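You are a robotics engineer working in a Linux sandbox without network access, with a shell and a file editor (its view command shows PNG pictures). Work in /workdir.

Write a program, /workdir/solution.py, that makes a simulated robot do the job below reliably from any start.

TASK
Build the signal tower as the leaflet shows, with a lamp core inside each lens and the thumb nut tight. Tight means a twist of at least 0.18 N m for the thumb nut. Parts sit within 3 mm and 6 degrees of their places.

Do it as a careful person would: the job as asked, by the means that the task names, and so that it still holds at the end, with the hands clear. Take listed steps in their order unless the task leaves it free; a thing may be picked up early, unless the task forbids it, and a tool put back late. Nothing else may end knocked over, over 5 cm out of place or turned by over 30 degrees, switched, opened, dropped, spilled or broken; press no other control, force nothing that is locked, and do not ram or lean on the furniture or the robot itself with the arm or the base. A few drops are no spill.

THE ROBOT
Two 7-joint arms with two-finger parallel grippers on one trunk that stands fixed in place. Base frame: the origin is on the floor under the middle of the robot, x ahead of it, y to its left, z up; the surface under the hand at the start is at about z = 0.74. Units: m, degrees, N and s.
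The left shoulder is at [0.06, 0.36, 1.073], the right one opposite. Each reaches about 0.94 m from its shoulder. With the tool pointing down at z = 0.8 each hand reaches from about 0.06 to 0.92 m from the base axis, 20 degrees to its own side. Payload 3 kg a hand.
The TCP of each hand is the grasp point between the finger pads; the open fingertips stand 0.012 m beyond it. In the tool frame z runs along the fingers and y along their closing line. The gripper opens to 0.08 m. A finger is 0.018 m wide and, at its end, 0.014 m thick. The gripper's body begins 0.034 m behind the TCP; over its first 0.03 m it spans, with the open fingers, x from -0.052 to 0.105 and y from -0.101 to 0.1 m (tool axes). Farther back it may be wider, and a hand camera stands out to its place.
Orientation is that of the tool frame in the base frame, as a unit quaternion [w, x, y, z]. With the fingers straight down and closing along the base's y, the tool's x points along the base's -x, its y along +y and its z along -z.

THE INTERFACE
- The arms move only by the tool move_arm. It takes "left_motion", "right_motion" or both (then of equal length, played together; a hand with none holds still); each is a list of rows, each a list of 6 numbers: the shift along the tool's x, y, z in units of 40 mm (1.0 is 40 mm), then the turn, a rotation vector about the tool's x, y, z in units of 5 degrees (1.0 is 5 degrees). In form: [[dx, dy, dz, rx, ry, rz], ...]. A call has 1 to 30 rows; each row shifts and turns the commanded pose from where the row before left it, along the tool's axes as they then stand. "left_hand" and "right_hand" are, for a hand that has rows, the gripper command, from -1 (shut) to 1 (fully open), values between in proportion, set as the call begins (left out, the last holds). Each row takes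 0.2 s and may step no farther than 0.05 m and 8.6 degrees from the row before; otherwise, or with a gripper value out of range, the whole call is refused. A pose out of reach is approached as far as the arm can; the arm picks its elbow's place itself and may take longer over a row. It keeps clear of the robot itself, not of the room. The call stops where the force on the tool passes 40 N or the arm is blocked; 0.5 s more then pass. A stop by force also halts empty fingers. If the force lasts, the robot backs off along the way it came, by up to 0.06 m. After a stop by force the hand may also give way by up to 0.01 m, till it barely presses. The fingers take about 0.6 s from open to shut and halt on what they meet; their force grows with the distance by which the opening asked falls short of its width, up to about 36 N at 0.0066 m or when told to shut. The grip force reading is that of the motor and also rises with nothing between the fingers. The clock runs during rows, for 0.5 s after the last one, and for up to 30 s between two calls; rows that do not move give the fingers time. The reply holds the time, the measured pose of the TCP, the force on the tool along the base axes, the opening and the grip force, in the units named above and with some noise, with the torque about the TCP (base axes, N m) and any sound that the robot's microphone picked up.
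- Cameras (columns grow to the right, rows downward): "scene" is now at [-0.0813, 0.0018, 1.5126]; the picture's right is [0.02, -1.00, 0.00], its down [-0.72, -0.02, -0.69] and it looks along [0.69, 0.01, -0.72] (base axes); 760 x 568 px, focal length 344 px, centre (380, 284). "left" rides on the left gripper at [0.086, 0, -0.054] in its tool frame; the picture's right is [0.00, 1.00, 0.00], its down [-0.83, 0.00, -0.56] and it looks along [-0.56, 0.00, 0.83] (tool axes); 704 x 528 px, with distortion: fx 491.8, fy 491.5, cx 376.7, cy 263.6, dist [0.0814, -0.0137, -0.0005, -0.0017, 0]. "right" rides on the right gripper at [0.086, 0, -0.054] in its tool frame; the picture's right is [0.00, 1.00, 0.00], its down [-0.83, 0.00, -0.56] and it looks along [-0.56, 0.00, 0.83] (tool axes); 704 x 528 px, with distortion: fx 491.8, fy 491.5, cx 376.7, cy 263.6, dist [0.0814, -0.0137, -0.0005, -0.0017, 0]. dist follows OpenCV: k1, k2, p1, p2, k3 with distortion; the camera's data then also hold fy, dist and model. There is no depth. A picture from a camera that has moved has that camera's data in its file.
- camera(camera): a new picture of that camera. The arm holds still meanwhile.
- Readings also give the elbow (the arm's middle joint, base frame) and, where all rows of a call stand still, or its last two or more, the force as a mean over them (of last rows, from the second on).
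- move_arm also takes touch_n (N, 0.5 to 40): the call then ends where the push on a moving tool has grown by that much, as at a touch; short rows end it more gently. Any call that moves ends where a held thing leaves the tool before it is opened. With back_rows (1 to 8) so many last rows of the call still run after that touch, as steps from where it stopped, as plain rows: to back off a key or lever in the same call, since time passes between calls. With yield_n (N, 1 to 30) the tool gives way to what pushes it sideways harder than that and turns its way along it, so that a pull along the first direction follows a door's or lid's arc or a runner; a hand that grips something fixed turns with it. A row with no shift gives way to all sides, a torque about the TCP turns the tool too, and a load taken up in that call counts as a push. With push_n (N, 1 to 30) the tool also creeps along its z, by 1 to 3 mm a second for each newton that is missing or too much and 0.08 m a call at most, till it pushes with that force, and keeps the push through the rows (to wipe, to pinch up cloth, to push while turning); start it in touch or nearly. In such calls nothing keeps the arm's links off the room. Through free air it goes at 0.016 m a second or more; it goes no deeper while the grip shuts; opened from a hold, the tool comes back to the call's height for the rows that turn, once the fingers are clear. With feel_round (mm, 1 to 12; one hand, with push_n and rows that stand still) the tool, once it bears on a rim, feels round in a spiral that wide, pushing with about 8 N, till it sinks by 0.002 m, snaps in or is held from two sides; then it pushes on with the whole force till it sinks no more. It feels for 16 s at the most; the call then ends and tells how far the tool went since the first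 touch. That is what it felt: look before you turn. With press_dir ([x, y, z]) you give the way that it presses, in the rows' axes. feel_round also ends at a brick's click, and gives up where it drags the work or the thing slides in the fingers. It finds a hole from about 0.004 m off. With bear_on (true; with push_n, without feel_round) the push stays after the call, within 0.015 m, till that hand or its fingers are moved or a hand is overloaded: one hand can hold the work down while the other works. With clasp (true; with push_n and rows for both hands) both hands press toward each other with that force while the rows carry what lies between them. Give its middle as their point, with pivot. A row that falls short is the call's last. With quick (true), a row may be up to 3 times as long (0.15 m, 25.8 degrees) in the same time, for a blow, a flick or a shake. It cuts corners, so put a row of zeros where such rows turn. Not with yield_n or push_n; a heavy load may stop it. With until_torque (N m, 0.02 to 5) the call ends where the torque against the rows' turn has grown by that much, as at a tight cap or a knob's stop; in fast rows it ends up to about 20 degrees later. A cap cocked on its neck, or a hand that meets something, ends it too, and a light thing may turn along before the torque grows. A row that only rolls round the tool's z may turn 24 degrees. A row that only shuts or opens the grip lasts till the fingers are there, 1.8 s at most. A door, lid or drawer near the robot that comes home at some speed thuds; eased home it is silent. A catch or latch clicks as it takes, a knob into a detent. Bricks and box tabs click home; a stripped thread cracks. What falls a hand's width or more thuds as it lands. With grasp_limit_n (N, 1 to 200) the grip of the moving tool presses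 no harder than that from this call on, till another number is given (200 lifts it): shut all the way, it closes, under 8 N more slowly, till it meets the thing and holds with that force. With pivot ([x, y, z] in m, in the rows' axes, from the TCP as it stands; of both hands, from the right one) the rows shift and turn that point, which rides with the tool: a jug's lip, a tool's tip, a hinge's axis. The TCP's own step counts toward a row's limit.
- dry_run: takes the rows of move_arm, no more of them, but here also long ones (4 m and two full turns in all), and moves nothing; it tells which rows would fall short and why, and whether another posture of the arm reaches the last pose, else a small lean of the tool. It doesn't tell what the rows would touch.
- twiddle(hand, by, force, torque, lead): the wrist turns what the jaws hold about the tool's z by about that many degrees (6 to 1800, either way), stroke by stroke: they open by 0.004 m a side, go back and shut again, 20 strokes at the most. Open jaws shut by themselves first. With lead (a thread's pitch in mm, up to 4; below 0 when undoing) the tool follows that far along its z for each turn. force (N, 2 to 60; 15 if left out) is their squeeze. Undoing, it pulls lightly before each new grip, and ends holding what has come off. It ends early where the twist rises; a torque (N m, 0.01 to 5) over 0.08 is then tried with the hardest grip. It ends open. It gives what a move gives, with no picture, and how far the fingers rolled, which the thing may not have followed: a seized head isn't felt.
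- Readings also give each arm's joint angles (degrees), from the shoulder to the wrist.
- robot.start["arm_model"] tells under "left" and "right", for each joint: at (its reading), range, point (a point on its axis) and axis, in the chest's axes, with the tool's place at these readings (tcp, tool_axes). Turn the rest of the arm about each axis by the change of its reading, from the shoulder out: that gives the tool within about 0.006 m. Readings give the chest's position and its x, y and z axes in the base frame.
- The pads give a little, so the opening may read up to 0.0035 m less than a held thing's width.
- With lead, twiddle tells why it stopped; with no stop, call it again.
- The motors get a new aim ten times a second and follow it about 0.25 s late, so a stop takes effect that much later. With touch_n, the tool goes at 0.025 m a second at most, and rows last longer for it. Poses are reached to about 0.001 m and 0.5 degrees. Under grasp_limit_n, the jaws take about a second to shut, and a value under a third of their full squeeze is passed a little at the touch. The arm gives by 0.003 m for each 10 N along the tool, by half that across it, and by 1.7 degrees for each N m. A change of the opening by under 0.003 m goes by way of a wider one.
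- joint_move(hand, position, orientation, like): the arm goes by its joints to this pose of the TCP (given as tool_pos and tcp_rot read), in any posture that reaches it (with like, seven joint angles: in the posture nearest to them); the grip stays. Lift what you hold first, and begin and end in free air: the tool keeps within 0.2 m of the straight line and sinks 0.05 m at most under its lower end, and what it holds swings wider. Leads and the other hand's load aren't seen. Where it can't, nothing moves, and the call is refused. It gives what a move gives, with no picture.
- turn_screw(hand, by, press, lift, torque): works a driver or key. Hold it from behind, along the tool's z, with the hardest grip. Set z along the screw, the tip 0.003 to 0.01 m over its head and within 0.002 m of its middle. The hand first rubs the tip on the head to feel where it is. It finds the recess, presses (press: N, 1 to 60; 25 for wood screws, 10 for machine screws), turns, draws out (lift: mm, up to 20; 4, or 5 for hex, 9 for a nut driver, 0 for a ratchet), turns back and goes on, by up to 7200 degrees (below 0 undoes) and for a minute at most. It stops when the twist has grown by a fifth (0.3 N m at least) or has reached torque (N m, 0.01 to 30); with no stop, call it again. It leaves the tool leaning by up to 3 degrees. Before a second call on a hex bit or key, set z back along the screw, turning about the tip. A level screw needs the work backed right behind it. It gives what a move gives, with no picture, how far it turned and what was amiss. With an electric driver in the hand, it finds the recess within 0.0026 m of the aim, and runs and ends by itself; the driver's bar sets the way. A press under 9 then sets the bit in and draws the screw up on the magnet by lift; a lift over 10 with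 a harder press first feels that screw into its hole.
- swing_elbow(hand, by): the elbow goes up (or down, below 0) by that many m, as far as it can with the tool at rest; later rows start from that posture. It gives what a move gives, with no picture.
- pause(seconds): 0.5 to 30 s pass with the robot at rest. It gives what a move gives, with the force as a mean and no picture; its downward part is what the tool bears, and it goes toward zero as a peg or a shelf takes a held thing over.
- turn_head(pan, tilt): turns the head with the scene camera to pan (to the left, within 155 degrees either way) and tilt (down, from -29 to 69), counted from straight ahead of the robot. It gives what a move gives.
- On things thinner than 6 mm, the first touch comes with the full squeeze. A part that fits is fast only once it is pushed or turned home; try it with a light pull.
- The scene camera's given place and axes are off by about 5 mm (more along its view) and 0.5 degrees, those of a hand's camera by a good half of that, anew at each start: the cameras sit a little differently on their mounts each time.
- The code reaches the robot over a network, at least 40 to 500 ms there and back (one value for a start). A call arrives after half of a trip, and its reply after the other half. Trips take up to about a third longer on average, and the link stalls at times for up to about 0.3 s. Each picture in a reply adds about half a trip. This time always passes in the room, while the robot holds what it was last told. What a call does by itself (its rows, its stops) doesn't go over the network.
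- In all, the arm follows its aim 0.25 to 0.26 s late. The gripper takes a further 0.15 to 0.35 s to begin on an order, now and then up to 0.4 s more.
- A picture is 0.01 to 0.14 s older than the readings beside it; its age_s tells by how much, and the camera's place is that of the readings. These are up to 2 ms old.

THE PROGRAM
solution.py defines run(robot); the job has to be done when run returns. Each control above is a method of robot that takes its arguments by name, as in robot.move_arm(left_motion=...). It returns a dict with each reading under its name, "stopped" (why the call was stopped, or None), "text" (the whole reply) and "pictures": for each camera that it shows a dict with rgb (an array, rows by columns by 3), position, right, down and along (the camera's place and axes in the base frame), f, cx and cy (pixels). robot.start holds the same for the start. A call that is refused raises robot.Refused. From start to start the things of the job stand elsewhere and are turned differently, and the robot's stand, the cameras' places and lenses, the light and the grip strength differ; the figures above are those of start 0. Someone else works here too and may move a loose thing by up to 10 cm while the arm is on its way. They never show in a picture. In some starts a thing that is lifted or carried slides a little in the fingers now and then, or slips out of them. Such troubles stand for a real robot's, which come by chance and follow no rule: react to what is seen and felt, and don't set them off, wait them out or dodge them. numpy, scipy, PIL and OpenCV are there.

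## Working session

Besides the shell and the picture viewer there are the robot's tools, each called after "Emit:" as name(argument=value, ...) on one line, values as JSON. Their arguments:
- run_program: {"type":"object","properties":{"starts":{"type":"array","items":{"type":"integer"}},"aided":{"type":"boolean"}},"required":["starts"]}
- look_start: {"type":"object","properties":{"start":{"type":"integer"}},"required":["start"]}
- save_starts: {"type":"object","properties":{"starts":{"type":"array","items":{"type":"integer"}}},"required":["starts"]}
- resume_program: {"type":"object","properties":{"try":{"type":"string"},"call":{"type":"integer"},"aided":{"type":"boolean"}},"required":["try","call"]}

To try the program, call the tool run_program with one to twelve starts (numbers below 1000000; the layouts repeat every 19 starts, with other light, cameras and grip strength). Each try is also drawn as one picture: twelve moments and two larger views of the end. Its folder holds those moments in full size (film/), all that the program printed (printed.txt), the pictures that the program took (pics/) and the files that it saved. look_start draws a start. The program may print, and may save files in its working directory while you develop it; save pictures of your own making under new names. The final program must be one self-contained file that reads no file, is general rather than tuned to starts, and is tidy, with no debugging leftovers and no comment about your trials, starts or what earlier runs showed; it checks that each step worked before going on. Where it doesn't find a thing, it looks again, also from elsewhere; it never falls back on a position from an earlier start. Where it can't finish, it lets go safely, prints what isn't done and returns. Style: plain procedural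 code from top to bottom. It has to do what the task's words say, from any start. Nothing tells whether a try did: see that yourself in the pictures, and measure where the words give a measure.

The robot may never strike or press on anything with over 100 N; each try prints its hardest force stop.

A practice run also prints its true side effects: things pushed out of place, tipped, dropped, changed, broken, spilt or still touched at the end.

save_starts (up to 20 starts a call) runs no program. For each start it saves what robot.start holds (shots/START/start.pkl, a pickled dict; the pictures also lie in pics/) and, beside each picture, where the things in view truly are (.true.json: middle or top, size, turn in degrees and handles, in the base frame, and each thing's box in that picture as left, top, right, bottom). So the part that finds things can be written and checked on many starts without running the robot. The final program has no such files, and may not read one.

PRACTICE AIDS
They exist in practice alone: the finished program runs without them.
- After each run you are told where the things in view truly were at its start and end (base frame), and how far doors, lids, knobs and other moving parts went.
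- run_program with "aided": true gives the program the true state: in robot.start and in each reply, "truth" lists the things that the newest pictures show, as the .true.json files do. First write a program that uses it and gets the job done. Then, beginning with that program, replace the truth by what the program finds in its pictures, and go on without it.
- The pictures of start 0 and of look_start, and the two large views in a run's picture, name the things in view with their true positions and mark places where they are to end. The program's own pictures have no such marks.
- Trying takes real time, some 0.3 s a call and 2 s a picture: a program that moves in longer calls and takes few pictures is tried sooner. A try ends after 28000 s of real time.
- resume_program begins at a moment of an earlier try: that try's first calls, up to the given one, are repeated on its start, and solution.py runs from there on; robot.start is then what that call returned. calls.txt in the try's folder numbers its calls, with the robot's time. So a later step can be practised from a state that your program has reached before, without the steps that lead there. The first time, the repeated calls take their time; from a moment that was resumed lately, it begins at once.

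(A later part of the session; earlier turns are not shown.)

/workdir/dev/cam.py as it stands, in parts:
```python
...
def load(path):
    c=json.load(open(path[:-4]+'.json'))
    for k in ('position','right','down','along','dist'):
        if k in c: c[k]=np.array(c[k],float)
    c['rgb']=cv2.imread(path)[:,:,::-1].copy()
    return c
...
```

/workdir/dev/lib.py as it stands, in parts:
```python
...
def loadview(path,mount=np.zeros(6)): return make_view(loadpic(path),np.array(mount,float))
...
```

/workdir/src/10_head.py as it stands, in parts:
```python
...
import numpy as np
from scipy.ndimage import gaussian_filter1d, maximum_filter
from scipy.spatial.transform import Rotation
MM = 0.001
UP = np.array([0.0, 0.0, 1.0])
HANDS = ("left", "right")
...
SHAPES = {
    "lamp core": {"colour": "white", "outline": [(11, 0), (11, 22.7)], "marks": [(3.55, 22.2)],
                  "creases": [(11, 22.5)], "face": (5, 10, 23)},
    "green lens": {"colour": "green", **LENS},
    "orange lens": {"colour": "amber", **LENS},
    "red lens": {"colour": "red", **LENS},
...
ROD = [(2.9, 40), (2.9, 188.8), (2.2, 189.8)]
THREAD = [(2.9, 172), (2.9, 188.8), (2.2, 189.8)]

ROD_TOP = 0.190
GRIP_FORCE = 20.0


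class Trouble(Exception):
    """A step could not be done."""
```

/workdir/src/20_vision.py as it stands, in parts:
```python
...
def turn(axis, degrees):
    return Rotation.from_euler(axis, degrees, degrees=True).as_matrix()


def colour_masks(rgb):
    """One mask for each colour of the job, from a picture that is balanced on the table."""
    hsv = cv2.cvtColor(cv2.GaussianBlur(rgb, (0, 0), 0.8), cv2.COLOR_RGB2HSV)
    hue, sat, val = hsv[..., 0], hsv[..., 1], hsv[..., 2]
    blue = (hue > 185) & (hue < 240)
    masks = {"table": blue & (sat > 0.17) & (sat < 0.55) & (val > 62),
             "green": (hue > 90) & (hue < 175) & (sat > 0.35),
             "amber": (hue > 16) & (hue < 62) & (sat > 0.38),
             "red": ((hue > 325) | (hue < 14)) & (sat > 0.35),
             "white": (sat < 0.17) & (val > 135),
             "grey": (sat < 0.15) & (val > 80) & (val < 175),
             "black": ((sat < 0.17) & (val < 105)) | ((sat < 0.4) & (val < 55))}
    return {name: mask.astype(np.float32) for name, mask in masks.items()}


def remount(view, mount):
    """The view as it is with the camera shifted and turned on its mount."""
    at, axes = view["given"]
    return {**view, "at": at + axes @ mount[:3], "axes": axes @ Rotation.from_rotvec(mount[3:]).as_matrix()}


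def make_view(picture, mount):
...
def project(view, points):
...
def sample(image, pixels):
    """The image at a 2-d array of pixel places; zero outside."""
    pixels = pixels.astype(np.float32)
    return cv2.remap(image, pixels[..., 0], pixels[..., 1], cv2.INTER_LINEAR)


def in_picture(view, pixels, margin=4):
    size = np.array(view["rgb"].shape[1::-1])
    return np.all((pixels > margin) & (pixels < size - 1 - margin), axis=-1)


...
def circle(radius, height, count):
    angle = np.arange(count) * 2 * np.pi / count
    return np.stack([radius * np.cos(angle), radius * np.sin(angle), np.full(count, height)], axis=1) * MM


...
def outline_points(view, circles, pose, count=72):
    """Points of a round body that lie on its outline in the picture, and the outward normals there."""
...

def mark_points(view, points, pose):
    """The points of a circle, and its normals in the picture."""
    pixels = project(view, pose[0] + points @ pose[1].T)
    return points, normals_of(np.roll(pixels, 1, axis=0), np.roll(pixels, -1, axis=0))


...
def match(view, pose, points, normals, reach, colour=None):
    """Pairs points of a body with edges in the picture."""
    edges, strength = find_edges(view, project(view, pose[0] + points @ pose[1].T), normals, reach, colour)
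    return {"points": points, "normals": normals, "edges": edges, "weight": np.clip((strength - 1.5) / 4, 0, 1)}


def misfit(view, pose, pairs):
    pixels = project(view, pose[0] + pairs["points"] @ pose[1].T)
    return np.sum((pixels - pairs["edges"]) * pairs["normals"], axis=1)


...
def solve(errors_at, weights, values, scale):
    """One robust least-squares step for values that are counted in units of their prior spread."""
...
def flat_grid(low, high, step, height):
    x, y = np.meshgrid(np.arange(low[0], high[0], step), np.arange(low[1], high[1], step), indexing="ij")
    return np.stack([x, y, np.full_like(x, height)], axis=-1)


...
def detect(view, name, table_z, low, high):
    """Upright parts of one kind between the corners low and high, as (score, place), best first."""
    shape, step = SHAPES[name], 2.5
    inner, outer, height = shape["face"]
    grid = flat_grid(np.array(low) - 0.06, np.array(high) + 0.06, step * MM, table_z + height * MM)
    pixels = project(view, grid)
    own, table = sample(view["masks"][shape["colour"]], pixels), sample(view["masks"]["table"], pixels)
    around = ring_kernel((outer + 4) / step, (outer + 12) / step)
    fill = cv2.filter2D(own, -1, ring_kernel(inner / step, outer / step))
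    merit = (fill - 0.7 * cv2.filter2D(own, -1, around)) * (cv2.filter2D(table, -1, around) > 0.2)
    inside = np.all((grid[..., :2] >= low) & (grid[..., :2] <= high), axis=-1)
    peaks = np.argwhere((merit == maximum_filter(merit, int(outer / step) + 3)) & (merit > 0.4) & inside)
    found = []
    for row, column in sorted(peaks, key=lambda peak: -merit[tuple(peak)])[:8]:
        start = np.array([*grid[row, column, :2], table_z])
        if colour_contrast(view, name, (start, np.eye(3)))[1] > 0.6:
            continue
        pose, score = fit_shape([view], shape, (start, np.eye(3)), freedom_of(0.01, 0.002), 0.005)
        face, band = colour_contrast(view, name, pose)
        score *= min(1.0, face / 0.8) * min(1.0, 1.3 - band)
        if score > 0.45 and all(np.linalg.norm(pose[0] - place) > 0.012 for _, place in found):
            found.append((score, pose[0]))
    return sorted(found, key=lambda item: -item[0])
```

```bash
cd /workdir && python - <<'E'
s=open('src/10_head.py').read()
s=s[:s.index('ROD_TOP')]+'''ROD_TOP = 0.190
TABLE_Z = 0.74

# The leaflet's steps: the part, and the height of its underside over the table when it is home.
STEPS = [("lamp core", 0.0385), ("green lens", 0.0355), ("divider disc", 0.0625),
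         ("lamp core", 0.0765), ("orange lens", 0.0735), ("divider disc", 0.1005),
         ("lamp core", 0.1145), ("red lens", 0.1115), ("buzzer", 0.1385),
         ("top cover", 0.1635), ("thumb nut", 0.1775)]

# With the tool leaning this far, the rod passes in front of the hand, so a lens is taken to its seat.
LENS_LEAN = 62
GRIP_FORCE = 20.0
NUT_TORQUE = 0.26


class Trouble(Exception):
    """A step could not be done."""
'''
s=s.replace('from scipy.ndimage import gaussian_filter1d, maximum_filter','from scipy.ndimage import binary_erosion, distance_transform_edt, gaussian_filter1d, maximum_filter')
open('src/10_head.py','w').write(s)
s=open('src/20_vision.py').read()
s=s.replace('''def mark_points(''','''def covered(view, pixels, circles, pose):
    """Which pixels lie on a round body or close beside it."""
    points, normals = outline_points(view, circles, pose)
    limits = np.sum(project(view, pose[0] + points @ pose[1].T) * normals, axis=1)
    return np.all(pixels @ normals.T < limits + 4, axis=-1)


def mark_points(''')
s=s.replace('''def colour_masks(''','''def upright(place):
    return np.array(place, float), np.eye(3)


def size_of(name):
    """A part's width and height."""
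    return np.max(SHAPES[name]["outline"], axis=0) * [2 * MM, MM]


def colour_masks(''')
s=s.replace('(start, np.eye(3))','upright(start)')
open('src/20_vision.py','w').write(s)
E
cat > src/30_arm.py <<'E'


# ---------------------------------------------------------------- the arm's shape and room to move

def tool_axes(heading, lean):
    """The tool with its camera toward heading; a lean tips the fingers that way and the camera up."""
    return turn("z", heading) @ turn("y", -lean) @ np.diag([1.0, -1.0, -1.0])


def forward(job, hand, joints):
    """The tool's place and axes for these joint angles, and each joint's point and axis."""
    model = job["arm_model"][hand]
    points, axes = np.array(model["point"]) + job["chest"], np.array(model["axis"])
    turns = Rotation.from_rotvec(axes * np.radians(joints - model["at"])[:, None]).as_matrix()
    rotation, shift = np.eye(3), np.zeros(3)
    for index, joint in enumerate(turns):
        pivot = rotation @ points[index] + shift
        axes[index] = rotation @ axes[index]
        rotation = rotation @ joint
        shift = pivot - rotation @ points[index]
        points[index] = pivot
    return rotation @ (model["tcp"] + job["chest"]) + shift, rotation @ np.array(model["tool_axes"]).T, points, axes


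def inverse(job, hand, place, axes, joints):
    """Joint angles near the given ones that reach a pose with the elbow up, or None."""
    for _ in range(16):
        at, now, points, lines = forward(job, hand, joints)
        error = np.concatenate([place - at, 0.3 * Rotation.from_matrix(axes @ now.T).as_rotvec()])
        if np.linalg.norm(error) < 0.002:
            return joints
        slopes = np.vstack([np.cross(lines, at - points).T, 0.3 * lines.T]) * [1, 1, 0, 1, 1, 1, 1]
        step = np.degrees(slopes.T @ np.linalg.solve(slopes @ slopes.T + 3e-4 * np.eye(6), error))
        joints = joints + step * min(1.0, 25 / np.abs(step).max())
    return None


def shoulder_of(job, hand):
    return job["chest"] + job["arm_model"][hand]["point"][0]


def bearing(job, hand, place):
    offset = place - shoulder_of(job, hand)
    return np.degrees(np.arctan2(offset[1], offset[0]))


def posture(job, hand, place, axes):
    """Joint angles for a pose, well inside the joints' ranges and with the wrist bent, or None."""
    if np.linalg.norm(place - 0.23 * axes[:, 2] - shoulder_of(job, hand)) > 0.81:
        return None
    model = job["arm_model"][hand]
    joints = np.array([bearing(job, hand, place) * model["axis"][0][2], 35, 0, 100, 0, 45, 0])
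    _, plain, _, lines = forward(job, hand, joints)
    swing = Rotation.align_vectors([plain[:, 2]], [axes[:, 2]])[0].as_matrix()
    joints[6] = np.degrees(Rotation.from_matrix(swing @ axes @ plain.T).as_rotvec() @ lines[6])
    joints = inverse(job, hand, place, axes, joints)
    if joints is None:
        return None
    low, high = np.array(model["range"]).T
    joints[6] = (joints[6] - (low[6] + high[6]) / 2 + 180) % 360 - 180 + (low[6] + high[6]) / 2
    usable = np.all((joints > low + 14) & (joints < high - 14)) and joints[3] > 38 and joints[5] > 14
    return joints if usable else None


def strain(joints):
    """How awkward a posture is: the arm stretched, the wrist straight or a joint near its end."""
    return (2 * max(0, 60 - joints[3]) + 1.5 * max(0, 45 - joints[5]) + 0.5 * max(0, abs(joints[4]) - 70)
            + max(0, abs(joints[6] + 45) - 120))


def hand_boxes(opening):
    """The gripper in its own frame, in mm and for y >= 0, as boxes (middle, half size): fingertip first."""
    side = opening / MM / 2
    return np.array([[0, side + 7, 1, 9, 7, 11], [0, side + 17, -22, 11, 10, 12], [0, 0, -70, 21, 101, 36],
                     [-38, 0, -65, 14, 17, 20], [90, 0, -65, 18, 15, 17], [55, 0, -82, 30, 8, 15],
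                     [0, 40, -125, 45, 50, 20]])


def hand_clearance(cloud, place, axes, opening):
    """The least distance between the obstacle points and the gripper, up to 0.05 m."""
    local = (cloud - place) @ axes / MM
    local[:, 1] = np.abs(local[:, 1])
    least = 50.0
    for box in hand_boxes(opening):
        excess = np.abs(local - box[:3]) - box[3:]
        excess = excess[excess.max(axis=1) < least]
        distances = np.linalg.norm(np.maximum(excess, 0), axis=1) + np.minimum(excess.max(axis=1), 0)
        least = distances.min(initial=least)
    return least * MM


def bar_distance(points, start, end, radius):
    line = end - start
    share = np.clip((points - start) @ line / (line @ line), 0, 1)
    return np.linalg.norm(points - start - share[:, None] * line, axis=1) - radius


def arm_clearance(job, hand, cloud, joints):
    """The least distance between the obstacle points and the wrist or the forearm, up to 0.05 m."""
    place, axes, points, lines = forward(job, hand, joints)
    wrist, elbow, blade = points[4], points[3], 0.065 * lines[5]
    bars = [(place - 0.15 * axes[:, 2], place - 0.25 * axes[:, 2], 0.048), (wrist, place - 0.2 * axes[:, 2], 0.05),
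            (wrist - blade, wrist + blade, 0.055), (wrist - blade, elbow, 0.05), (wrist + blade, elbow, 0.05)]
    return min(bar_distance(cloud, *bar).min(initial=0.05) for bar in bars)


def body_points(place, width, height):
    """Points on the side and the top of an upright cylinder."""
    radius, levels = width / 2 / MM, np.linspace(0, height, int(height / 0.008) + 2) / MM
    rings = [circle(radius, level, max(4, int(radius))) for level in levels]
    return place + np.concatenate(rings + [circle(radius / 2, height / MM, 8)])


def obstacles(job, but=None, tower=True):
    """Points on all that the arm must keep off, except one loose part."""
    clouds = [job["surroundings"]]
    if tower and job["tower"] is not None:
        sizes = (0.092, 0.01), (0.052, job["stack"]), (0.006, ROD_TOP)
        clouds += [body_points(job["tower"], *size) for size in sizes]
    clouds += [body_points(part["place"], *size_of(part["name"])) for part in job["loose"] if part is not but]
    return np.concatenate(clouds)


def around(cloud, place, radius):
    return cloud[np.linalg.norm(cloud[:, :2] - place[:2], axis=1) < radius]


# ---------------------------------------------------------------- moving

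def command(job, control, **arguments):
    """Calls the robot, keeps its readings and notices when a held part is lost."""
    reply = job["now"] = getattr(job["robot"], control)(**arguments)
    trace(job, control, arguments)  #D
    held = job["held"]
    if held and reply[held["hand"] + "_finger_gap"] < 0.5 * size_of(held["name"])[0]:
        job["held"] = None
        raise Trouble("the %s slipped out of the fingers" % held["name"])
    return reply


def look(job, hand):
    return make_view(job["robot"].camera(camera=hand)["pictures"][hand], job["mount"][hand])


def tool_pose(job, hand):
    w, x, y, z = job["now"][hand + "_tcp_rot"]
    return np.array(job["now"][hand + "_tool_pos"]), Rotation.from_quat([x, y, z, w]).as_matrix()


def reading_offset(job, hand, view):
    """What to add to a place measured in this view to get it in the terms of the tool's readings."""
    return tool_pose(job, hand)[0] - view["tool"][0]


def rows_between(start, end, step):
    rotation = Rotation.from_matrix(start[1].T @ end[1]).as_rotvec()
    count = int(max(np.linalg.norm(end[0] - start[0]) / step, np.degrees(np.linalg.norm(rotation)) / 8)) + 1
    rows = []
    for index in range(count):
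        axes = start[1] @ Rotation.from_rotvec(rotation * index / count).as_matrix()
        shift = axes.T @ (end[0] - start[0]) / count
        rows.append(np.concatenate([shift / 0.04, np.degrees(rotation) / count / 5]).tolist())
    return rows


def follow(job, hand, poses, step=0.04, opening=None, **options):
    """Moves the tool through the poses and lets it come to rest; returns whether nothing stopped it."""
    path = [tool_pose(job, hand)] + list(poses)
    rows = [row for start, end in zip(path, path[1:]) for row in rows_between(start, end, step)] + [[0.0] * 6]
    if opening is not None:
        options[hand + "_hand"] = float(np.clip(opening / 0.04 - 1, -1, 1))
    for first in range(0, len(rows), 30):
        if command(job, "move_arm", **{hand + "_motion": rows[first:first + 30]}, **options)["stopped"]:
            return False
    return True


def shift_by(job, hand, shift, **options):
    place, axes = tool_pose(job, hand)
    return follow(job, hand, [(place + shift, axes)], **options)


def settle(job, hand, place, axes, within=0.6 * MM, tries=4):
    """Closes in on a pose by the readings; returns the distance that is left."""
    for attempt in range(tries + 1):
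        at, now = tool_pose(job, hand)
        left = np.linalg.norm((place - at) * [1, 1, 0.5])
        askew = np.degrees(Rotation.from_matrix(axes @ now.T).magnitude()) > 0.5
        if (left < within and not askew) or attempt == tries:
            trace(job, "settled", {"tries": attempt, "left": (place - at) / MM})  #D
            return left
        if not follow(job, hand, [(at + (place - at) * (1.0 if left > 0.002 else 0.8), axes if askew else now)], 0.02):
            raise Trouble("the %s hand met something" % hand)


def set_grip(job, hand, opening, force=GRIP_FORCE):
    """Sets the opening (0 grips); returns the opening that the fingers reach."""
    job["held"] = None
    order = {hand + "_motion": [[0.0] * 6], hand + "_hand": float(np.clip(opening / 0.04 - 1, -1, 1))}
    return command(job, "move_arm", grasp_limit_n=force, **order)[hand + "_finger_gap"]


def safe_level(job):
    return job["table"] + ROD_TOP + 0.05


def crossing(job, hand, place, axes, level):
    """Poses at one height from over the tool to over a place, turning as the joints would."""
    at, now = tool_pose(job, hand)
    first = np.array(job["now"][hand + "_joint angles"])
    last = posture(job, hand, np.append(place[:2], level), axes)
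    if last is None:
        last = posture(job, hand, place, axes)
    if last is None:
        raise Trouble("a pose is out of reach")
    shares = np.linspace(0, 1, int(np.abs(last - first).max() / 25) + 3)
    turned = [forward(job, hand, first + (last - first) * share)[1] for share in shares[1:-1]]
    return [(np.append(at[:2] + (place[:2] - at[:2]) * share, level), between)
            for share, between in zip(shares, [now] + turned + [axes])]


def travel(job, hand, place, axes, opening=None, alone=True):
    """Goes up, across above the rod and down to a pose, with the other arm out of the way."""
    other = HANDS[hand == "left"]
    if alone and other in job["out"]:
        park(job, other)
    job["out"].add(hand)
    cloud, start = obstacles(job), tool_pose(job, hand)
    for level in max(safe_level(job), min(place[2], start[0][2])) + np.array([0.0, 0.04, 0.09]):
        path = crossing(job, hand, place, axes, level)
        if min(hand_clearance(cloud, *pose, 0.08) for pose in path) > 0.015:
            break
    rise = [path[0]] * 2 if start[0][2] < level - 0.002 else []
    legs = [rise + path[1:], [path[-1], (place, axes)]] if place[2] < level - 0.002 else [
        rise + path[1:-1] + [(place, axes)]]
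    if not all(follow(job, hand, leg, opening=opening) for leg in legs):
        raise Trouble("the %s arm was stopped on its way" % hand)
    if np.linalg.norm(tool_pose(job, hand)[0] - place) > 0.012:
        raise Trouble("the %s arm fell short" % hand)


def park(job, hand):
    side = 1 if hand == "left" else -1
    place = np.array([0.46, 0.42 * side + 0.5 * job["tower"][1], job["table"] + 0.34])
    travel(job, hand, place, tool_axes(180, 0), alone=False)
    job["out"].discard(hand)
E
cat > src/35_plan.py <<'E'


# ---------------------------------------------------------------- choosing how to hold a part

def opening_for(name):
    return size_of(name)[0] + 0.018


def grip_pose(name, place, heading, lean):
    """The tool's pose that grips an upright part level with its top, or as low as the hand can get."""
    axes, boxes = tool_axes(heading, lean), hand_boxes(0.05)
    depths = boxes[:, 3:] @ np.abs(axes[2]) - boxes[:, :3] @ axes[2]
    height = max(min(size_of(name)[1], 0.024), (depths[0] + 2.5) * MM, (depths[1:].max() + 4) * MM)
    behind = turn("z", heading)[:, 0] * 0.006 * (lean == LENS_LEAN)
    return place - behind + height * UP, axes


def crowding(room):
    return 300 * max(0.0, 1 - room / 0.025) ** 2


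def stance_cost(job, hand, cloud, place, axes):
    """How awkward it is to come straight down to a pose; infinite where the arm can't."""
    low = posture(job, hand, place, axes)
    high = None if low is None else posture(job, hand, np.append(place[:2], safe_level(job)), axes)
    if high is None:
        return np.inf
    room = arm_clearance(job, hand, cloud, low) - 0.01
    return max(strain(low), strain(high)) + crowding(room) if room > 0.004 else np.inf


def best_stance(job, hand, name, place, lean, cloud, limit=np.inf):
    """The best heading at which to hold a part at a place, as (cost, heading), if it costs under limit."""
    options, near = [], around(cloud, place, 0.25)
    easiest = bearing(job, hand, place) + (180 if lean <= 20 else 0) + (-45 if hand == "left" else 45) * (lean <= 20)
    for heading in range(0, 360, 10):
        pose = grip_pose(name, place, heading, lean)
        room = hand_clearance(near, *pose, opening_for(name))
        if room > 0.003:
            options.append((crowding(room) + 0.1 * abs((heading - easiest + 180) % 360 - 180), heading, pose))
    best = limit, None
    for cost, heading, pose in sorted(options, key=lambda option: option[0]):
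        if cost < best[0]:
            best = min(best, (cost + stance_cost(job, hand, cloud, *pose), heading), key=lambda option: option[0])
    return best if best[1] is not None else (np.inf, None)


def leans_for(name):
    if name.endswith("lens"):
        return (LENS_LEAN,)
    return (0,) if name == "thumb nut" else (0, 15, -15, 30, 45)


def plan_direct(job, part, name, seat):
    """The best way to take a part to the rod in one go, or None."""
    best, cloud, beside_rod = None, obstacles(job, but=part), obstacles(job, but=part, tower=False)
    goal = job["tower"] + UP * (seat if name.endswith("lens") else max(seat, ROD_TOP - 0.055))
    for lean in leans_for(name):
        for hand in HANDS:
            cost = (abs(lean) * 1.2 * (lean != LENS_LEAN) + 10 * (hand not in job["out"])
                    + 40 * np.linalg.norm(part["place"] - shoulder_of(job, hand)))
            limit = best["cost"] if best else np.inf
            if cost < limit:
                extra, heading = best_stance(job, hand, name, part["place"], lean, cloud, limit - cost)
                cost += extra
            if cost < limit:
                extra, goal_heading = best_stance(job, hand, name, goal, lean, beside_rod, limit - cost)
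                cost += extra
            if cost < limit:
                best = {"cost": cost, "part": part, "hand": hand, "lean": lean, "heading": heading,
                        "goal heading": goal_heading}
    return best
E
cat > src/40_survey.py <<'E'


# ---------------------------------------------------------------- the survey

def overview(job, attempt):
    """Pictures from high over the table by both hands, from other places at each attempt."""
    middle = 0.1 if job["tower"] is None else job["tower"][1]
    shift = (0.0, 0.07, -0.07)[attempt % 3]
    for hand in job["out"].copy():
        if job["tower"] is not None:
            park(job, hand)
    views = []
    for x, lean in (0.47 - abs(shift) / 2, 0), (0.62, 15):
        for hand, side in zip(HANDS, (1, -1)):
            place = np.array([x, 0.75 * middle + side * (0.23 + shift * (shift > 0)) + shift, job["table"] + 0.37])
            travel(job, hand, place, tool_axes(180, lean), opening=0.08, alone=False)
            views.append((hand, look(job, hand)))
    return views


def cluster(sightings, radius):
    """Groups (name, score, place) by place; each group is (place, list of scores by name)."""
    groups = []
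    for name, score, place in sorted(sightings, key=lambda item: -item[1]):
        near = [group for group in groups if np.linalg.norm(group[0][:2] - place[:2]) < radius]
        if not near:
            groups.append((place, {}))
        (near or groups[-1:])[0][1].setdefault(name, []).append(score)
    return groups


def find_base(job):
    """Finds the base; returns the overview that shows it."""
    for attempt in range(3):
        views = overview(job, attempt)
        sightings = [("base", score, place) for _, view in views
                     for score, place in detect(view, "base", job["table"], (0.4, -0.5), (0.95, 0.6)) if score > 0.7]
        if sightings:
            place = max(cluster(sightings, 0.02), key=lambda group: sum(group[1]["base"]))[0]
            job["tower"] = np.append(place[:2], job["table"])
            return views
    raise Trouble("the base was not found")


def match_tower(view, foot, reach, rod=True, hiding=()):
    """Pairs the base's flange and the rod with edges, except where a body (circles, pose) hides them."""
    pose = upright(foot)
    found = [match(view, pose, *outline_points(view, SHAPES["base"]["outline"], pose, 96), reach, "black")]
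    if rod:
        found += [match(view, pose, *outline_points(view, circles, pose, 48), reach) for circles in (ROD, THREAD)]
    for pairs in found:
        for body in hiding:
            pairs["weight"] = pairs["weight"] * ~covered(view, project(view, foot + pairs["points"]), *body)
    return found


def fit_mount(views, foot):
    """The camera's true seat on the hand and the rod's foot, from views of the bare base."""
    spread = np.array([4, 4, 4, 7, 7, 7, 10, 10, 1.5, 300]) * MM
    values = np.zeros(len(spread))
    for reach, rod in (14, False), (6, False), (2, False), (9, True), (5, True), (3, True), (2, True), (1.5, True):
        change = values * spread
        found = [match_tower(remount(view, change[:6]), foot + change[6:9], reach, rod) for view in views]

        def errors_at(x):
            trial, errors = x * spread, []
            for view, features in zip(views, found):
                view, pose = remount(view, trial[:6]), upright(foot + trial[6:9])
                errors += [misfit(view, pose, pairs) + trial[9] * (pairs is features[0]) for pairs in features]
            return np.concatenate(errors)
        weights = np.concatenate([pairs["weight"] for features in found for pairs in features])
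        values = solve(errors_at, weights, values, max(0.5, reach / 4))
    quality = np.average(np.abs(errors_at(values)) < 1.0, weights=weights)
    return (values * spread)[:6], foot + (values * spread)[6:9], quality


def calibration_poses(job, hand):
    """Three poses over the rod that differ as much as the arm's reach allows."""
    place, poses = job["tower"] + UP * (ROD_TOP + 0.025), []
    facing = bearing(job, hand, place)
    for leans, turns in ((0, 15, 30, 45), (150, 120, 90, 60, 30)), ((30, 45), (70, 50, 30)), ((0, 15, 30, 45), (-90, -60, -30)):
        options = [tool_axes(facing + (angle if hand == "left" else -angle), lean) for lean in leans for angle in turns]
        poses += [(place, axes) for axes in options if stance_cost(job, hand, np.zeros((0, 3)), place, axes) < 40][:1]
    return poses


def calibrate(job, hand, views):
    """Measures where the hand's camera sits and where this hand finds the rod."""
    views = [view for view in views if in_picture(view, project(view, job["tower"]), 40)]
    for pose in calibration_poses(job, hand):
        travel(job, hand, *pose, opening=0.08)
        views.append(look(job, hand))
    job["mount"][hand], job["foot"][hand], quality = fit_mount(views, job["tower"])
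    trace(job, "calibrated", {"mount": job["mount"][hand] / MM, "foot": job["foot"][hand] / MM, "quality": quality})  #D
    if quality < 0.6:
        raise Trouble("the rod could not be measured")
    job["tower"] = job["foot"][hand]
    job["table"] = job["tower"][2]


def take_stock(job, views, names):
    """Lists the loose parts of these kinds. The two kinds of black disc are told apart from close up."""
    low, high = job["tower"][:2] - [0.3, 0.6], job["tower"][:2] + [0.33, 0.6]
    tower = [(44, 0), (26, job["stack"] / MM)], upright(job["tower"])
    sightings = [(name, score, place) for view in views for name in names
                 for score, place in detect(view, name, job["table"], low, high)
                 if not covered(view, project(view, place + UP * size_of(name)[1]), *tower)]
    job["loose"] = []
    for place, seen in cluster(sightings, 0.015):
        scores = {name: max(values) - 0.08 * (name == "top cover") for name, values in seen.items()}
        name = max(scores, key=scores.get)
        if scores[name] > 0.62 or (scores[name] > 0.5 and len(seen[name]) > 1 and name.endswith("lens")):
            job["loose"].append({"name": name, "place": np.append(place[:2], job["table"]), "scores": scores})
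            trace(job, "stock", {"name": name, "place": place, "seen": {k: np.round(v, 2).tolist() for k, v in seen.items()}})  #D


def map_surroundings(job, views):
    """Whatever else stands on the table: the room over each spot where no view shows the table's top."""
    step, low = 0.01, job["tower"][:2] - [0.35, 0.7]
    floor = flat_grid(low, low + [0.8, 1.4], step, job["table"])
    clear = [cv2.dilate(np.maximum(view["masks"]["table"], view["masks"]["amber"]), np.ones((2, 2))) for view in views]

    def open_at(points):
        return np.any([sample(mask, project(view, points)) > 0.9 for view, mask in zip(views, clear)], axis=0)
    table = np.any([sample(view["masks"]["table"], project(view, floor)) > 0.9 for view in views], axis=0)
    shown = np.any([in_picture(view, project(view, floor)) for view in views], axis=0)
    known = np.linalg.norm(floor[..., :2] - job["tower"][:2], axis=-1) < 0.075
    for part in job["loose"]:
        known |= np.linalg.norm(floor[..., :2] - part["place"][:2], axis=-1) < size_of(part["name"])[0] / 2 + 0.02
    behind_edge = floor[..., 0] > np.percentile(floor[table][:, 0], 1) + 0.015
    taken = ~open_at(floor) & shown & behind_edge & ~known
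    slope = 0.05 + 2.2 * step * distance_transform_edt(taken | ~shown)
    levels = np.arange(0.005, 0.3, step)
    solid = np.stack([taken & (level < slope) & ~open_at(floor + UP * level) for level in levels], axis=-1)
    solid = np.logical_and.accumulate(solid, axis=-1)
    row, column, level = np.nonzero(solid & ~binary_erosion(solid, border_value=1))
    job["surroundings"] = floor[row, column] + UP * (levels[level] + 0.005)[:, None]
    job["spots"] = floor[binary_erosion((table | known) & behind_edge, iterations=6)]
E
cat > dev/trace.py <<'E'


def trace(job, what, data):
    now = job["now"]
    if what in ("move_arm", "twiddle", "pause", "joint_move", "swing_elbow"):
        hands = [h for h in HANDS if h + "_motion" in data or data.get("hand") == h] or list(job["out"])[:1] or ["left"]
        h = hands[0]; p, R = tool_pose(job, h)
        extra = {k: (round(v, 3) if isinstance(v, float) else v) for k, v in data.items() if not k.endswith("motion")}
        heard = [l for l in now["text"].split("\n") if not l.startswith(("left_", "right_", "time", "chest", "head", "stopped"))]
        print("  %6.1f %s %s n=%d p=%s hd=%.0f ln=%.1f gap=%.1f F=%s T=%s q=%s %s %s %s" % (now["time"], what[:4], h[0], len(data.get(h + "_motion", [])), np.round(p * 1000, 1).tolist(),
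              np.degrees(np.arctan2(R[0, 1], -R[1, 1])), np.degrees(np.arctan2(R[2, 0], -R[2, 2])), now[h + "_finger_gap"] * 1000, now[h + "_contact_force"], now[h + "_torque"][2],
              np.round(now[h + "_joint angles"]).astype(int).tolist(), extra or "", ("STOP " + now["stopped"][:110]) if now["stopped"] else "", heard or ""))
    else:
        print("%6.1f %s %s" % (now["time"], what.upper(), " ".join("%s=%s" % (k, np.round(v, 3).tolist() if isinstance(v, (np.ndarray, float)) else v) for k, v in data.items() if k != "part")))
E
cat > dev/t_survey.py <<'E'
exec(open('/workdir/dev/lib.py').read())
def trace(job,w,d): print(w,d)
P='runs/006_start0/pics/'
s=pickle.load(open('shots/0/start.pkl','rb'))
job={"now":s,"arm_model":s["arm_model"],"chest":np.array(s["chest position"]),"mount":{},"foot":{},"tower":np.array([0.655,0.0775,0.74]),"table":0.74,"stack":0.04,"loose":[],"surroundings":np.zeros((0,3)),"out":set(),"held":None}
V={}
for h,ns in (('left',['002','007','015','018','020']),('right',['005','010','033','036','038'])):
    t=time.time(); V[h]=[loadview(P+n+'_'+h+'.png') for n in ns]
    m,f,q=fit_mount(V[h],job['tower']); print(h,m*1e3,f*1e3,q,time.time()-t); V[h]=[remount(v,m) for v in V[h]]
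    print([(np.degrees(np.arctan2(R[0,1],-R[1,1])).round(),np.degrees(np.arctan2(R[2,0],-R[2,2])).round()) for p,R in calibration_poses(job,h)])
job['tower']=f
t=time.time(); take_stock(job,V['left'][:2]+V['right'][:2],sorted({n for n,_ in STEPS})); print(time.time()-t)
t=time.time(); map_surroundings(job,V['left']+V['right']); print(time.time()-t,len(job['surroundings']))
import matplotlib; matplotlib.use('Agg'); import matplotlib.pyplot as plt
c=obstacles(job); c=c[np.argsort(c[:,2])]; plt.figure(figsize=(14,8)); plt.scatter(job['spots'][:,1],job['spots'][:,0],c='0.85',s=8); plt.scatter(c[:,1],c[:,0],c=c[:,2]-0.74,s=12,cmap='turbo'); plt.colorbar(); plt.gca().invert_xaxis(); plt.axis('equal'); plt.tight_layout(); plt.savefig('/tmp/a.png',dpi=90)
for name,seat in STEPS:
    t=time.time(); pl=[plan_direct(job,p,name,seat) for p in job['loose'] if p['name']==name]; pl=min([p for p in pl if p],key=lambda p:p['cost'],default=None)
    print(name,pl and {k:v for k,v in pl.items() if k!='part'},round(time.time()-t,1))
    if pl: job['loose']=[p for p in job['loose'] if p is not pl['part']]
E
python dev/t_survey.py
```

```text
left [-2.7103 -0.716  -3.7343  2.5829 -3.0119 -0.4036] [648.033   75.0818 740.7863] 0.9623022187780558 1.1499254703521729
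[(np.float64(125.0), np.float64(0.0)), (np.float64(45.0), np.float64(30.0)), (np.float64(-115.0), np.float64(0.0))]
right [-1.7812  1.2629 -5.0909 -2.6765 -1.3304  2.5807] [647.5268  75.6182 739.579 ] 0.9778182816466932 1.316563606262207
[(np.float64(-114.0), np.float64(0.0)), (np.float64(-34.0), np.float64(30.0)), (np.float64(126.0), np.float64(0.0))]
stock {'name': 'top cover', 'place': array([0.7435, 0.351 , 0.7396]), 'seen': {'top cover': [1.0, 0.98], 'divider disc': [0.8, 0.76]}}
stock {'name': 'divider disc', 'place': array([0.6079, 0.3559, 0.7422]), 'seen': {'divider disc': [1.0, 0.98], 'top cover': [0.91, 0.76]}}
stock {'name': 'divider disc', 'place': array([ 0.5154, -0.0221,  0.7406]), 'seen': {'divider disc': [1.0, 1.0], 'top cover': [0.89, 0.86]}}
stock {'name': 'lamp core', 'place': array([0.6842, 0.15  , 0.7398]), 'seen': {'lamp core': [0.95, 0.95, 0.91]}}
stock {'name': 'red lens', 'place': array([0.5639, 0.1293, 0.7381]), 'seen': {'red lens': [0.95, 0.9, 0.89]}}
stock {'name': 'lamp core', 'place': array([ 0.7004, -0.1147,  0.7397]), 'seen': {'lamp core': [0.95, 0.93]}}
stock {'name': 'thumb nut', 'place': array([0.7492, 0.0047, 0.7385]), 'seen': {'thumb nut': [0.95, 0.92, 0.88, 0.85]}}
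stock {'name': 'orange lens', 'place': array([0.6012, 0.2469, 0.7398]), 'seen': {'orange lens': [0.92, 0.67]}}
stock {'name': 'lamp core', 'place': array([ 0.7438, -0.0811,  0.7397]), 'seen': {'lamp core': [0.9, 0.88]}}
stock {'name': 'buzzer', 'place': array([ 0.5675, -0.239 ,  0.7383]), 'seen': {'buzzer': [0.87, 0.84]}}
stock {'name': 'green lens', 'place': array([ 0.7419, -0.1791,  0.7389]), 'seen': {'green lens': [0.86, 0.64]}}
7.450566291809082
0.6059339046478271 8475Traceback (most recent call last):
  File "/workdir/dev/t_survey.py", line 14, in <module>
    import matplotlib; matplotlib.use('Agg'); import matplotlib.pyplot as plt
    ^^^^^^^^^^^^^^^^^
ModuleNotFoundError: No module named 'matplotlib'
```

```bash
cd /workdir && cat >> dev/lib.py <<'E'
def plan_map(job,scale=900):
    c=obstacles(job); c=c[np.argsort(c[:,2])]; im=np.full((int(0.8*scale),int(1.4*scale),3),255,np.uint8)
    px=lambda p:(int((job['tower'][1]+0.7-p[1])*scale),int((job['tower'][0]+0.45-p[0])*scale))
    for p in job['spots']: cv2.circle(im,px(p),2,(200,200,200),-1)
    lut=cv2.applyColorMap(np.arange(256,dtype=np.uint8)[None],cv2.COLORMAP_TURBO)[0]
    for p in c: cv2.circle(im,px(p),max(1,scale//250),lut[int(np.clip((p[2]-0.74)/0.3,0,1)*255)].tolist(),-1)
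    return im
E
python - <<'E'
s=open('/workdir/dev/t_survey.py').read().split('\n')
s=[l for l in s if 'matplotlib' not in l]
s=["cv2.imwrite('/tmp/a.png',plan_map(job))" if l.startswith('c=obstacles') else l for l in s]
open('/workdir/dev/t_survey.py','w').write('\n'.join(s))
E
python dev/t_survey.py | tail -12
```

```text
0.5724952220916748 8475
lamp core {'cost': np.float64(66.56881089276948), 'hand': 'left', 'lean': 0, 'heading': 60, 'goal heading': 110} 3.5
green lens {'cost': np.float64(58.639317527256665), 'hand': 'right', 'lean': 62, 'heading': 90, 'goal heading': 110} 0.9
divider disc {'cost': np.float64(55.838218517157614), 'hand': 'left', 'lean': 15, 'heading': 100, 'goal heading': 110} 2.8
lamp core {'cost': np.float64(51.64846948553524), 'hand': 'right', 'lean': 0, 'heading': 230, 'goal heading': 260} 2.0
orange lens {'cost': np.float64(76.65566833461682), 'hand': 'left', 'lean': 62, 'heading': 230, 'goal heading': 250} 0.6
divider disc {'cost': np.float64(59.01571264493067), 'hand': 'left', 'lean': 15, 'heading': 170, 'goal heading': 110} 1.1
lamp core {'cost': np.float64(96.2179864006519), 'hand': 'right', 'lean': -15, 'heading': 170, 'goal heading': 280} 1.5
red lens {'cost': np.float64(57.1718189989071), 'hand': 'right', 'lean': 62, 'heading': 320, 'goal heading': 320} 1.1
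buzzer {'cost': np.float64(64.38296876606205), 'hand': 'left', 'lean': 0, 'heading': 90, 'goal heading': 110} 1.1
top cover {'cost': np.float64(53.67653336174676), 'hand': 'left', 'lean': 0, 'heading': 110, 'goal heading': 110} 0.4
thumb nut None 0.4
```

View /tmp/a.png

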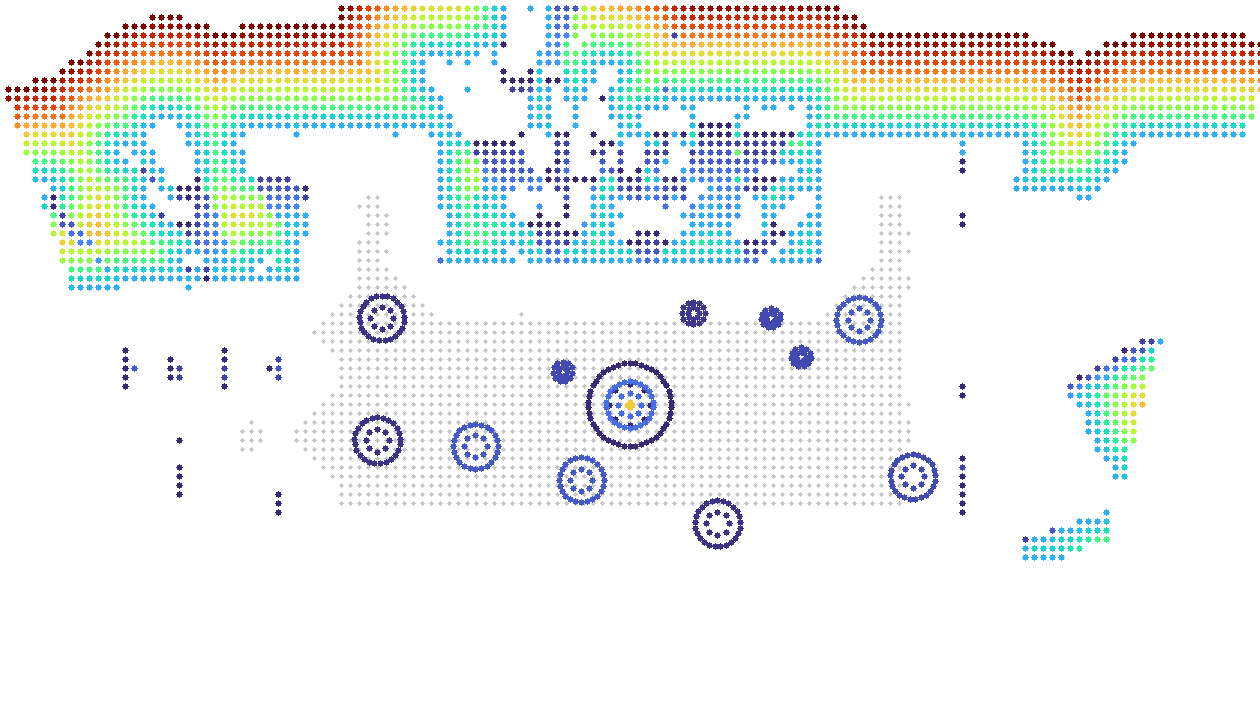

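```bash
cd /workdir && python - <<'E'
s=open('src/40_survey.py').read()
a=s.index('def map_surroundings')
s=s[:a]+'''def wide_areas(mask):
    _, labels, stats, _ = cv2.connectedComponentsWithStats(mask.astype(np.uint8))
    return cv2.erode(mask * (stats[labels, cv2.CC_STAT_AREA] > 6000), np.ones((7, 7)))


def map_surroundings(job, views):
    """Whatever else stands on the table: the room over each spot where no view shows a table's top."""
    step, low = 0.008, job["tower"][:2] - [0.35, 0.7]
    floor = flat_grid(low, low + [0.8, 1.4], step, job["table"])
    blue = [wide_areas(view["masks"]["table"]) for view in views]
    bare = [np.maximum(mask, wide_areas(view["masks"]["amber"])) for view, mask in zip(views, blue)]

    def seen_on(masks, points):
        return np.any([sample(mask, project(view, points)) > 0.9 for view, mask in zip(views, masks)], axis=0)
    table = seen_on(blue, floor)
    shown = np.any([in_picture(view, project(view, floor)) for view in views], axis=0)
    known = np.linalg.norm(floor[..., :2] - job["tower"][:2], axis=-1) < 0.075
    for part in job["loose"]:
        known |= np.linalg.norm(floor[..., :2] - part["place"][:2], axis=-1) < size_of(part["name"])[0] / 2 + 0.02
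    behind_edge = floor[..., 0] > np.percentile(floor[table][:, 0], 1) + 0.015
    taken = ~seen_on(bare, floor) & shown & behind_edge & ~known
    depth = step * distance_transform_edt(taken | ~shown)
    slope = np.where(maximum_filter(depth, 7) > 0.02, 0.035 + 2.2 * depth, 0.016)
    levels = np.arange(step, 0.3, step)
    solid = np.stack([taken & (level <= slope) & ~seen_on(bare, floor + UP * (level - step)) for level in levels], -1)
    solid = np.logical_and.accumulate(solid, axis=-1)
    row, column, level = np.nonzero(solid & ~binary_erosion(solid, border_value=1))
    job["surroundings"] = floor[row, column] + UP * levels[level][:, None]
    job["spots"] = floor[binary_erosion((table | known) & behind_edge, iterations=6)]
'''
open('src/40_survey.py','w').write(s)
s=open('dev/t_survey.py').read()
s=s.replace("map_surroundings(job,V['left']+V['right'])","map_surroundings(job,V['left'][:2]+V['right'][:2])")
s+='''
p=[p for p in job['loose']][0]; cloud=obstacles(job,but=p)
for h in HANDS:
    for hd in range(0,360,30):
        pose=grip_pose('thumb nut',p['place'],hd,0); q=posture(job,h,*pose)
        print(h,hd,round(hand_clearance(cloud,*pose,0.044),3),q is not None and (q.round(),round(arm_clearance(job,h,cloud,q),3),round(arm_clearance(job,h,job['surroundings'],q),3)))
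'''
open('dev/t_survey.py','w').write(s)
E
python dev/t_survey.py | tail -37
```

```text
6.809016942977905
0.5060446262359619 10617
lamp core {'cost': np.float64(67.56316438221617), 'hand': 'left', 'lean': 0, 'heading': 50, 'goal heading': 110} 3.1
green lens {'cost': np.float64(107.1280511495903), 'hand': 'right', 'lean': 62, 'heading': 50, 'goal heading': 110} 0.6
divider disc {'cost': np.float64(55.838218517157614), 'hand': 'left', 'lean': 15, 'heading': 100, 'goal heading': 110} 3.0
lamp core {'cost': np.float64(51.64846948553524), 'hand': 'right', 'lean': 0, 'heading': 230, 'goal heading': 260} 2.4
orange lens {'cost': np.float64(77.8869024648483), 'hand': 'left', 'lean': 62, 'heading': 230, 'goal heading': 250} 0.6
divider disc {'cost': np.float64(59.01571264493067), 'hand': 'left', 'lean': 15, 'heading': 170, 'goal heading': 110} 1.1
lamp core {'cost': np.float64(96.2179864006519), 'hand': 'right', 'lean': -15, 'heading': 170, 'goal heading': 280} 1.2
red lens {'cost': np.float64(57.1718189989071), 'hand': 'right', 'lean': 62, 'heading': 320, 'goal heading': 320} 1.1
buzzer {'cost': np.float64(64.38296876606205), 'hand': 'left', 'lean': 0, 'heading': 90, 'goal heading': 110} 1.2
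top cover {'cost': np.float64(54.67679206341549), 'hand': 'left', 'lean': 0, 'heading': 100, 'goal heading': 110} 0.3
thumb nut None 0.3
left 0 -0.005 (array([  27.,   68.,    0.,   56.,    0.,   55., -153.]), np.float64(-0.009), np.float64(0.049))
left 30 -0.01 (array([  27.,   68.,    0.,   56.,    0.,   55., -123.]), np.float64(-0.009), np.float64(0.049))
left 60 -0.019 (array([ 27.,  68.,   0.,  56.,   0.,  55., -93.]), np.float64(-0.009), np.float64(0.049))
left 90 -0.018 (array([ 27.,  68.,   0.,  56.,   0.,  55., -63.]), np.float64(-0.009), np.float64(0.049))
left 120 -0.018 (array([ 27.,  68.,   0.,  56.,   0.,  55., -33.]), np.float64(-0.009), np.float64(0.049))
left 150 -0.006 (array([27., 68.,  0., 56.,  0., 55., -3.]), np.float64(-0.009), np.float64(0.049))
left 180 0.008 (array([27., 68.,  0., 56.,  0., 55., 27.]), np.float64(-0.009), np.float64(0.049))
left 210 -0.004 (array([27., 68.,  0., 56.,  0., 55., 57.]), np.float64(-0.009), np.float64(0.049))
left 240 -0.019 (array([27., 68.,  0., 56.,  0., 55., 87.]), np.float64(-0.009), np.float64(0.049))
left 270 -0.018 False
left 300 -0.018 False
left 330 -0.01 (array([  27.,   68.,    0.,   56.,    0.,   55., -183.]), np.float64(-0.009), np.float64(0.049))
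right 0 -0.005 (array([  28.,   70.,    0.,   54.,    0.,   57., -152.]), np.float64(0.007), np.float64(0.049))
right 30 -0.01 (array([  28.,   70.,    0.,   54.,    0.,   57., -182.]), np.float64(0.007), np.float64(0.049))
right 60 -0.019 False
right 90 -0.018 False
right 120 -0.018 (array([28., 70.,  0., 54.,  0., 57., 88.]), np.float64(0.007), np.float64(0.049))
right 150 -0.006 (array([28., 70.,  0., 54.,  0., 57., 58.]), np.float64(0.007), np.float64(0.049))
right 180 0.008 (array([28., 70.,  0., 54.,  0., 56., 28.]), np.float64(0.007), np.float64(0.049))
right 210 -0.004 (array([28., 70.,  0., 54.,  0., 56., -2.]), np.float64(0.007), np.float64(0.049))
right 240 -0.019 (array([ 28.,  70.,   0.,  54.,   0.,  56., -32.]), np.float64(0.007), np.float64(0.049))
right 270 -0.018 (array([ 28.,  70.,   0.,  54.,   0.,  57., -62.]), np.float64(0.007), np.float64(0.049))
right 300 -0.018 (array([ 28.,  70.,   0.,  54.,   0.,  57., -92.]), np.float64(0.007), np.float64(0.049))
right 330 -0.01 (array([  28.,   70.,    0.,   54.,    0.,   57., -122.]), np.float64(0.007), np.float64(0.049))
```

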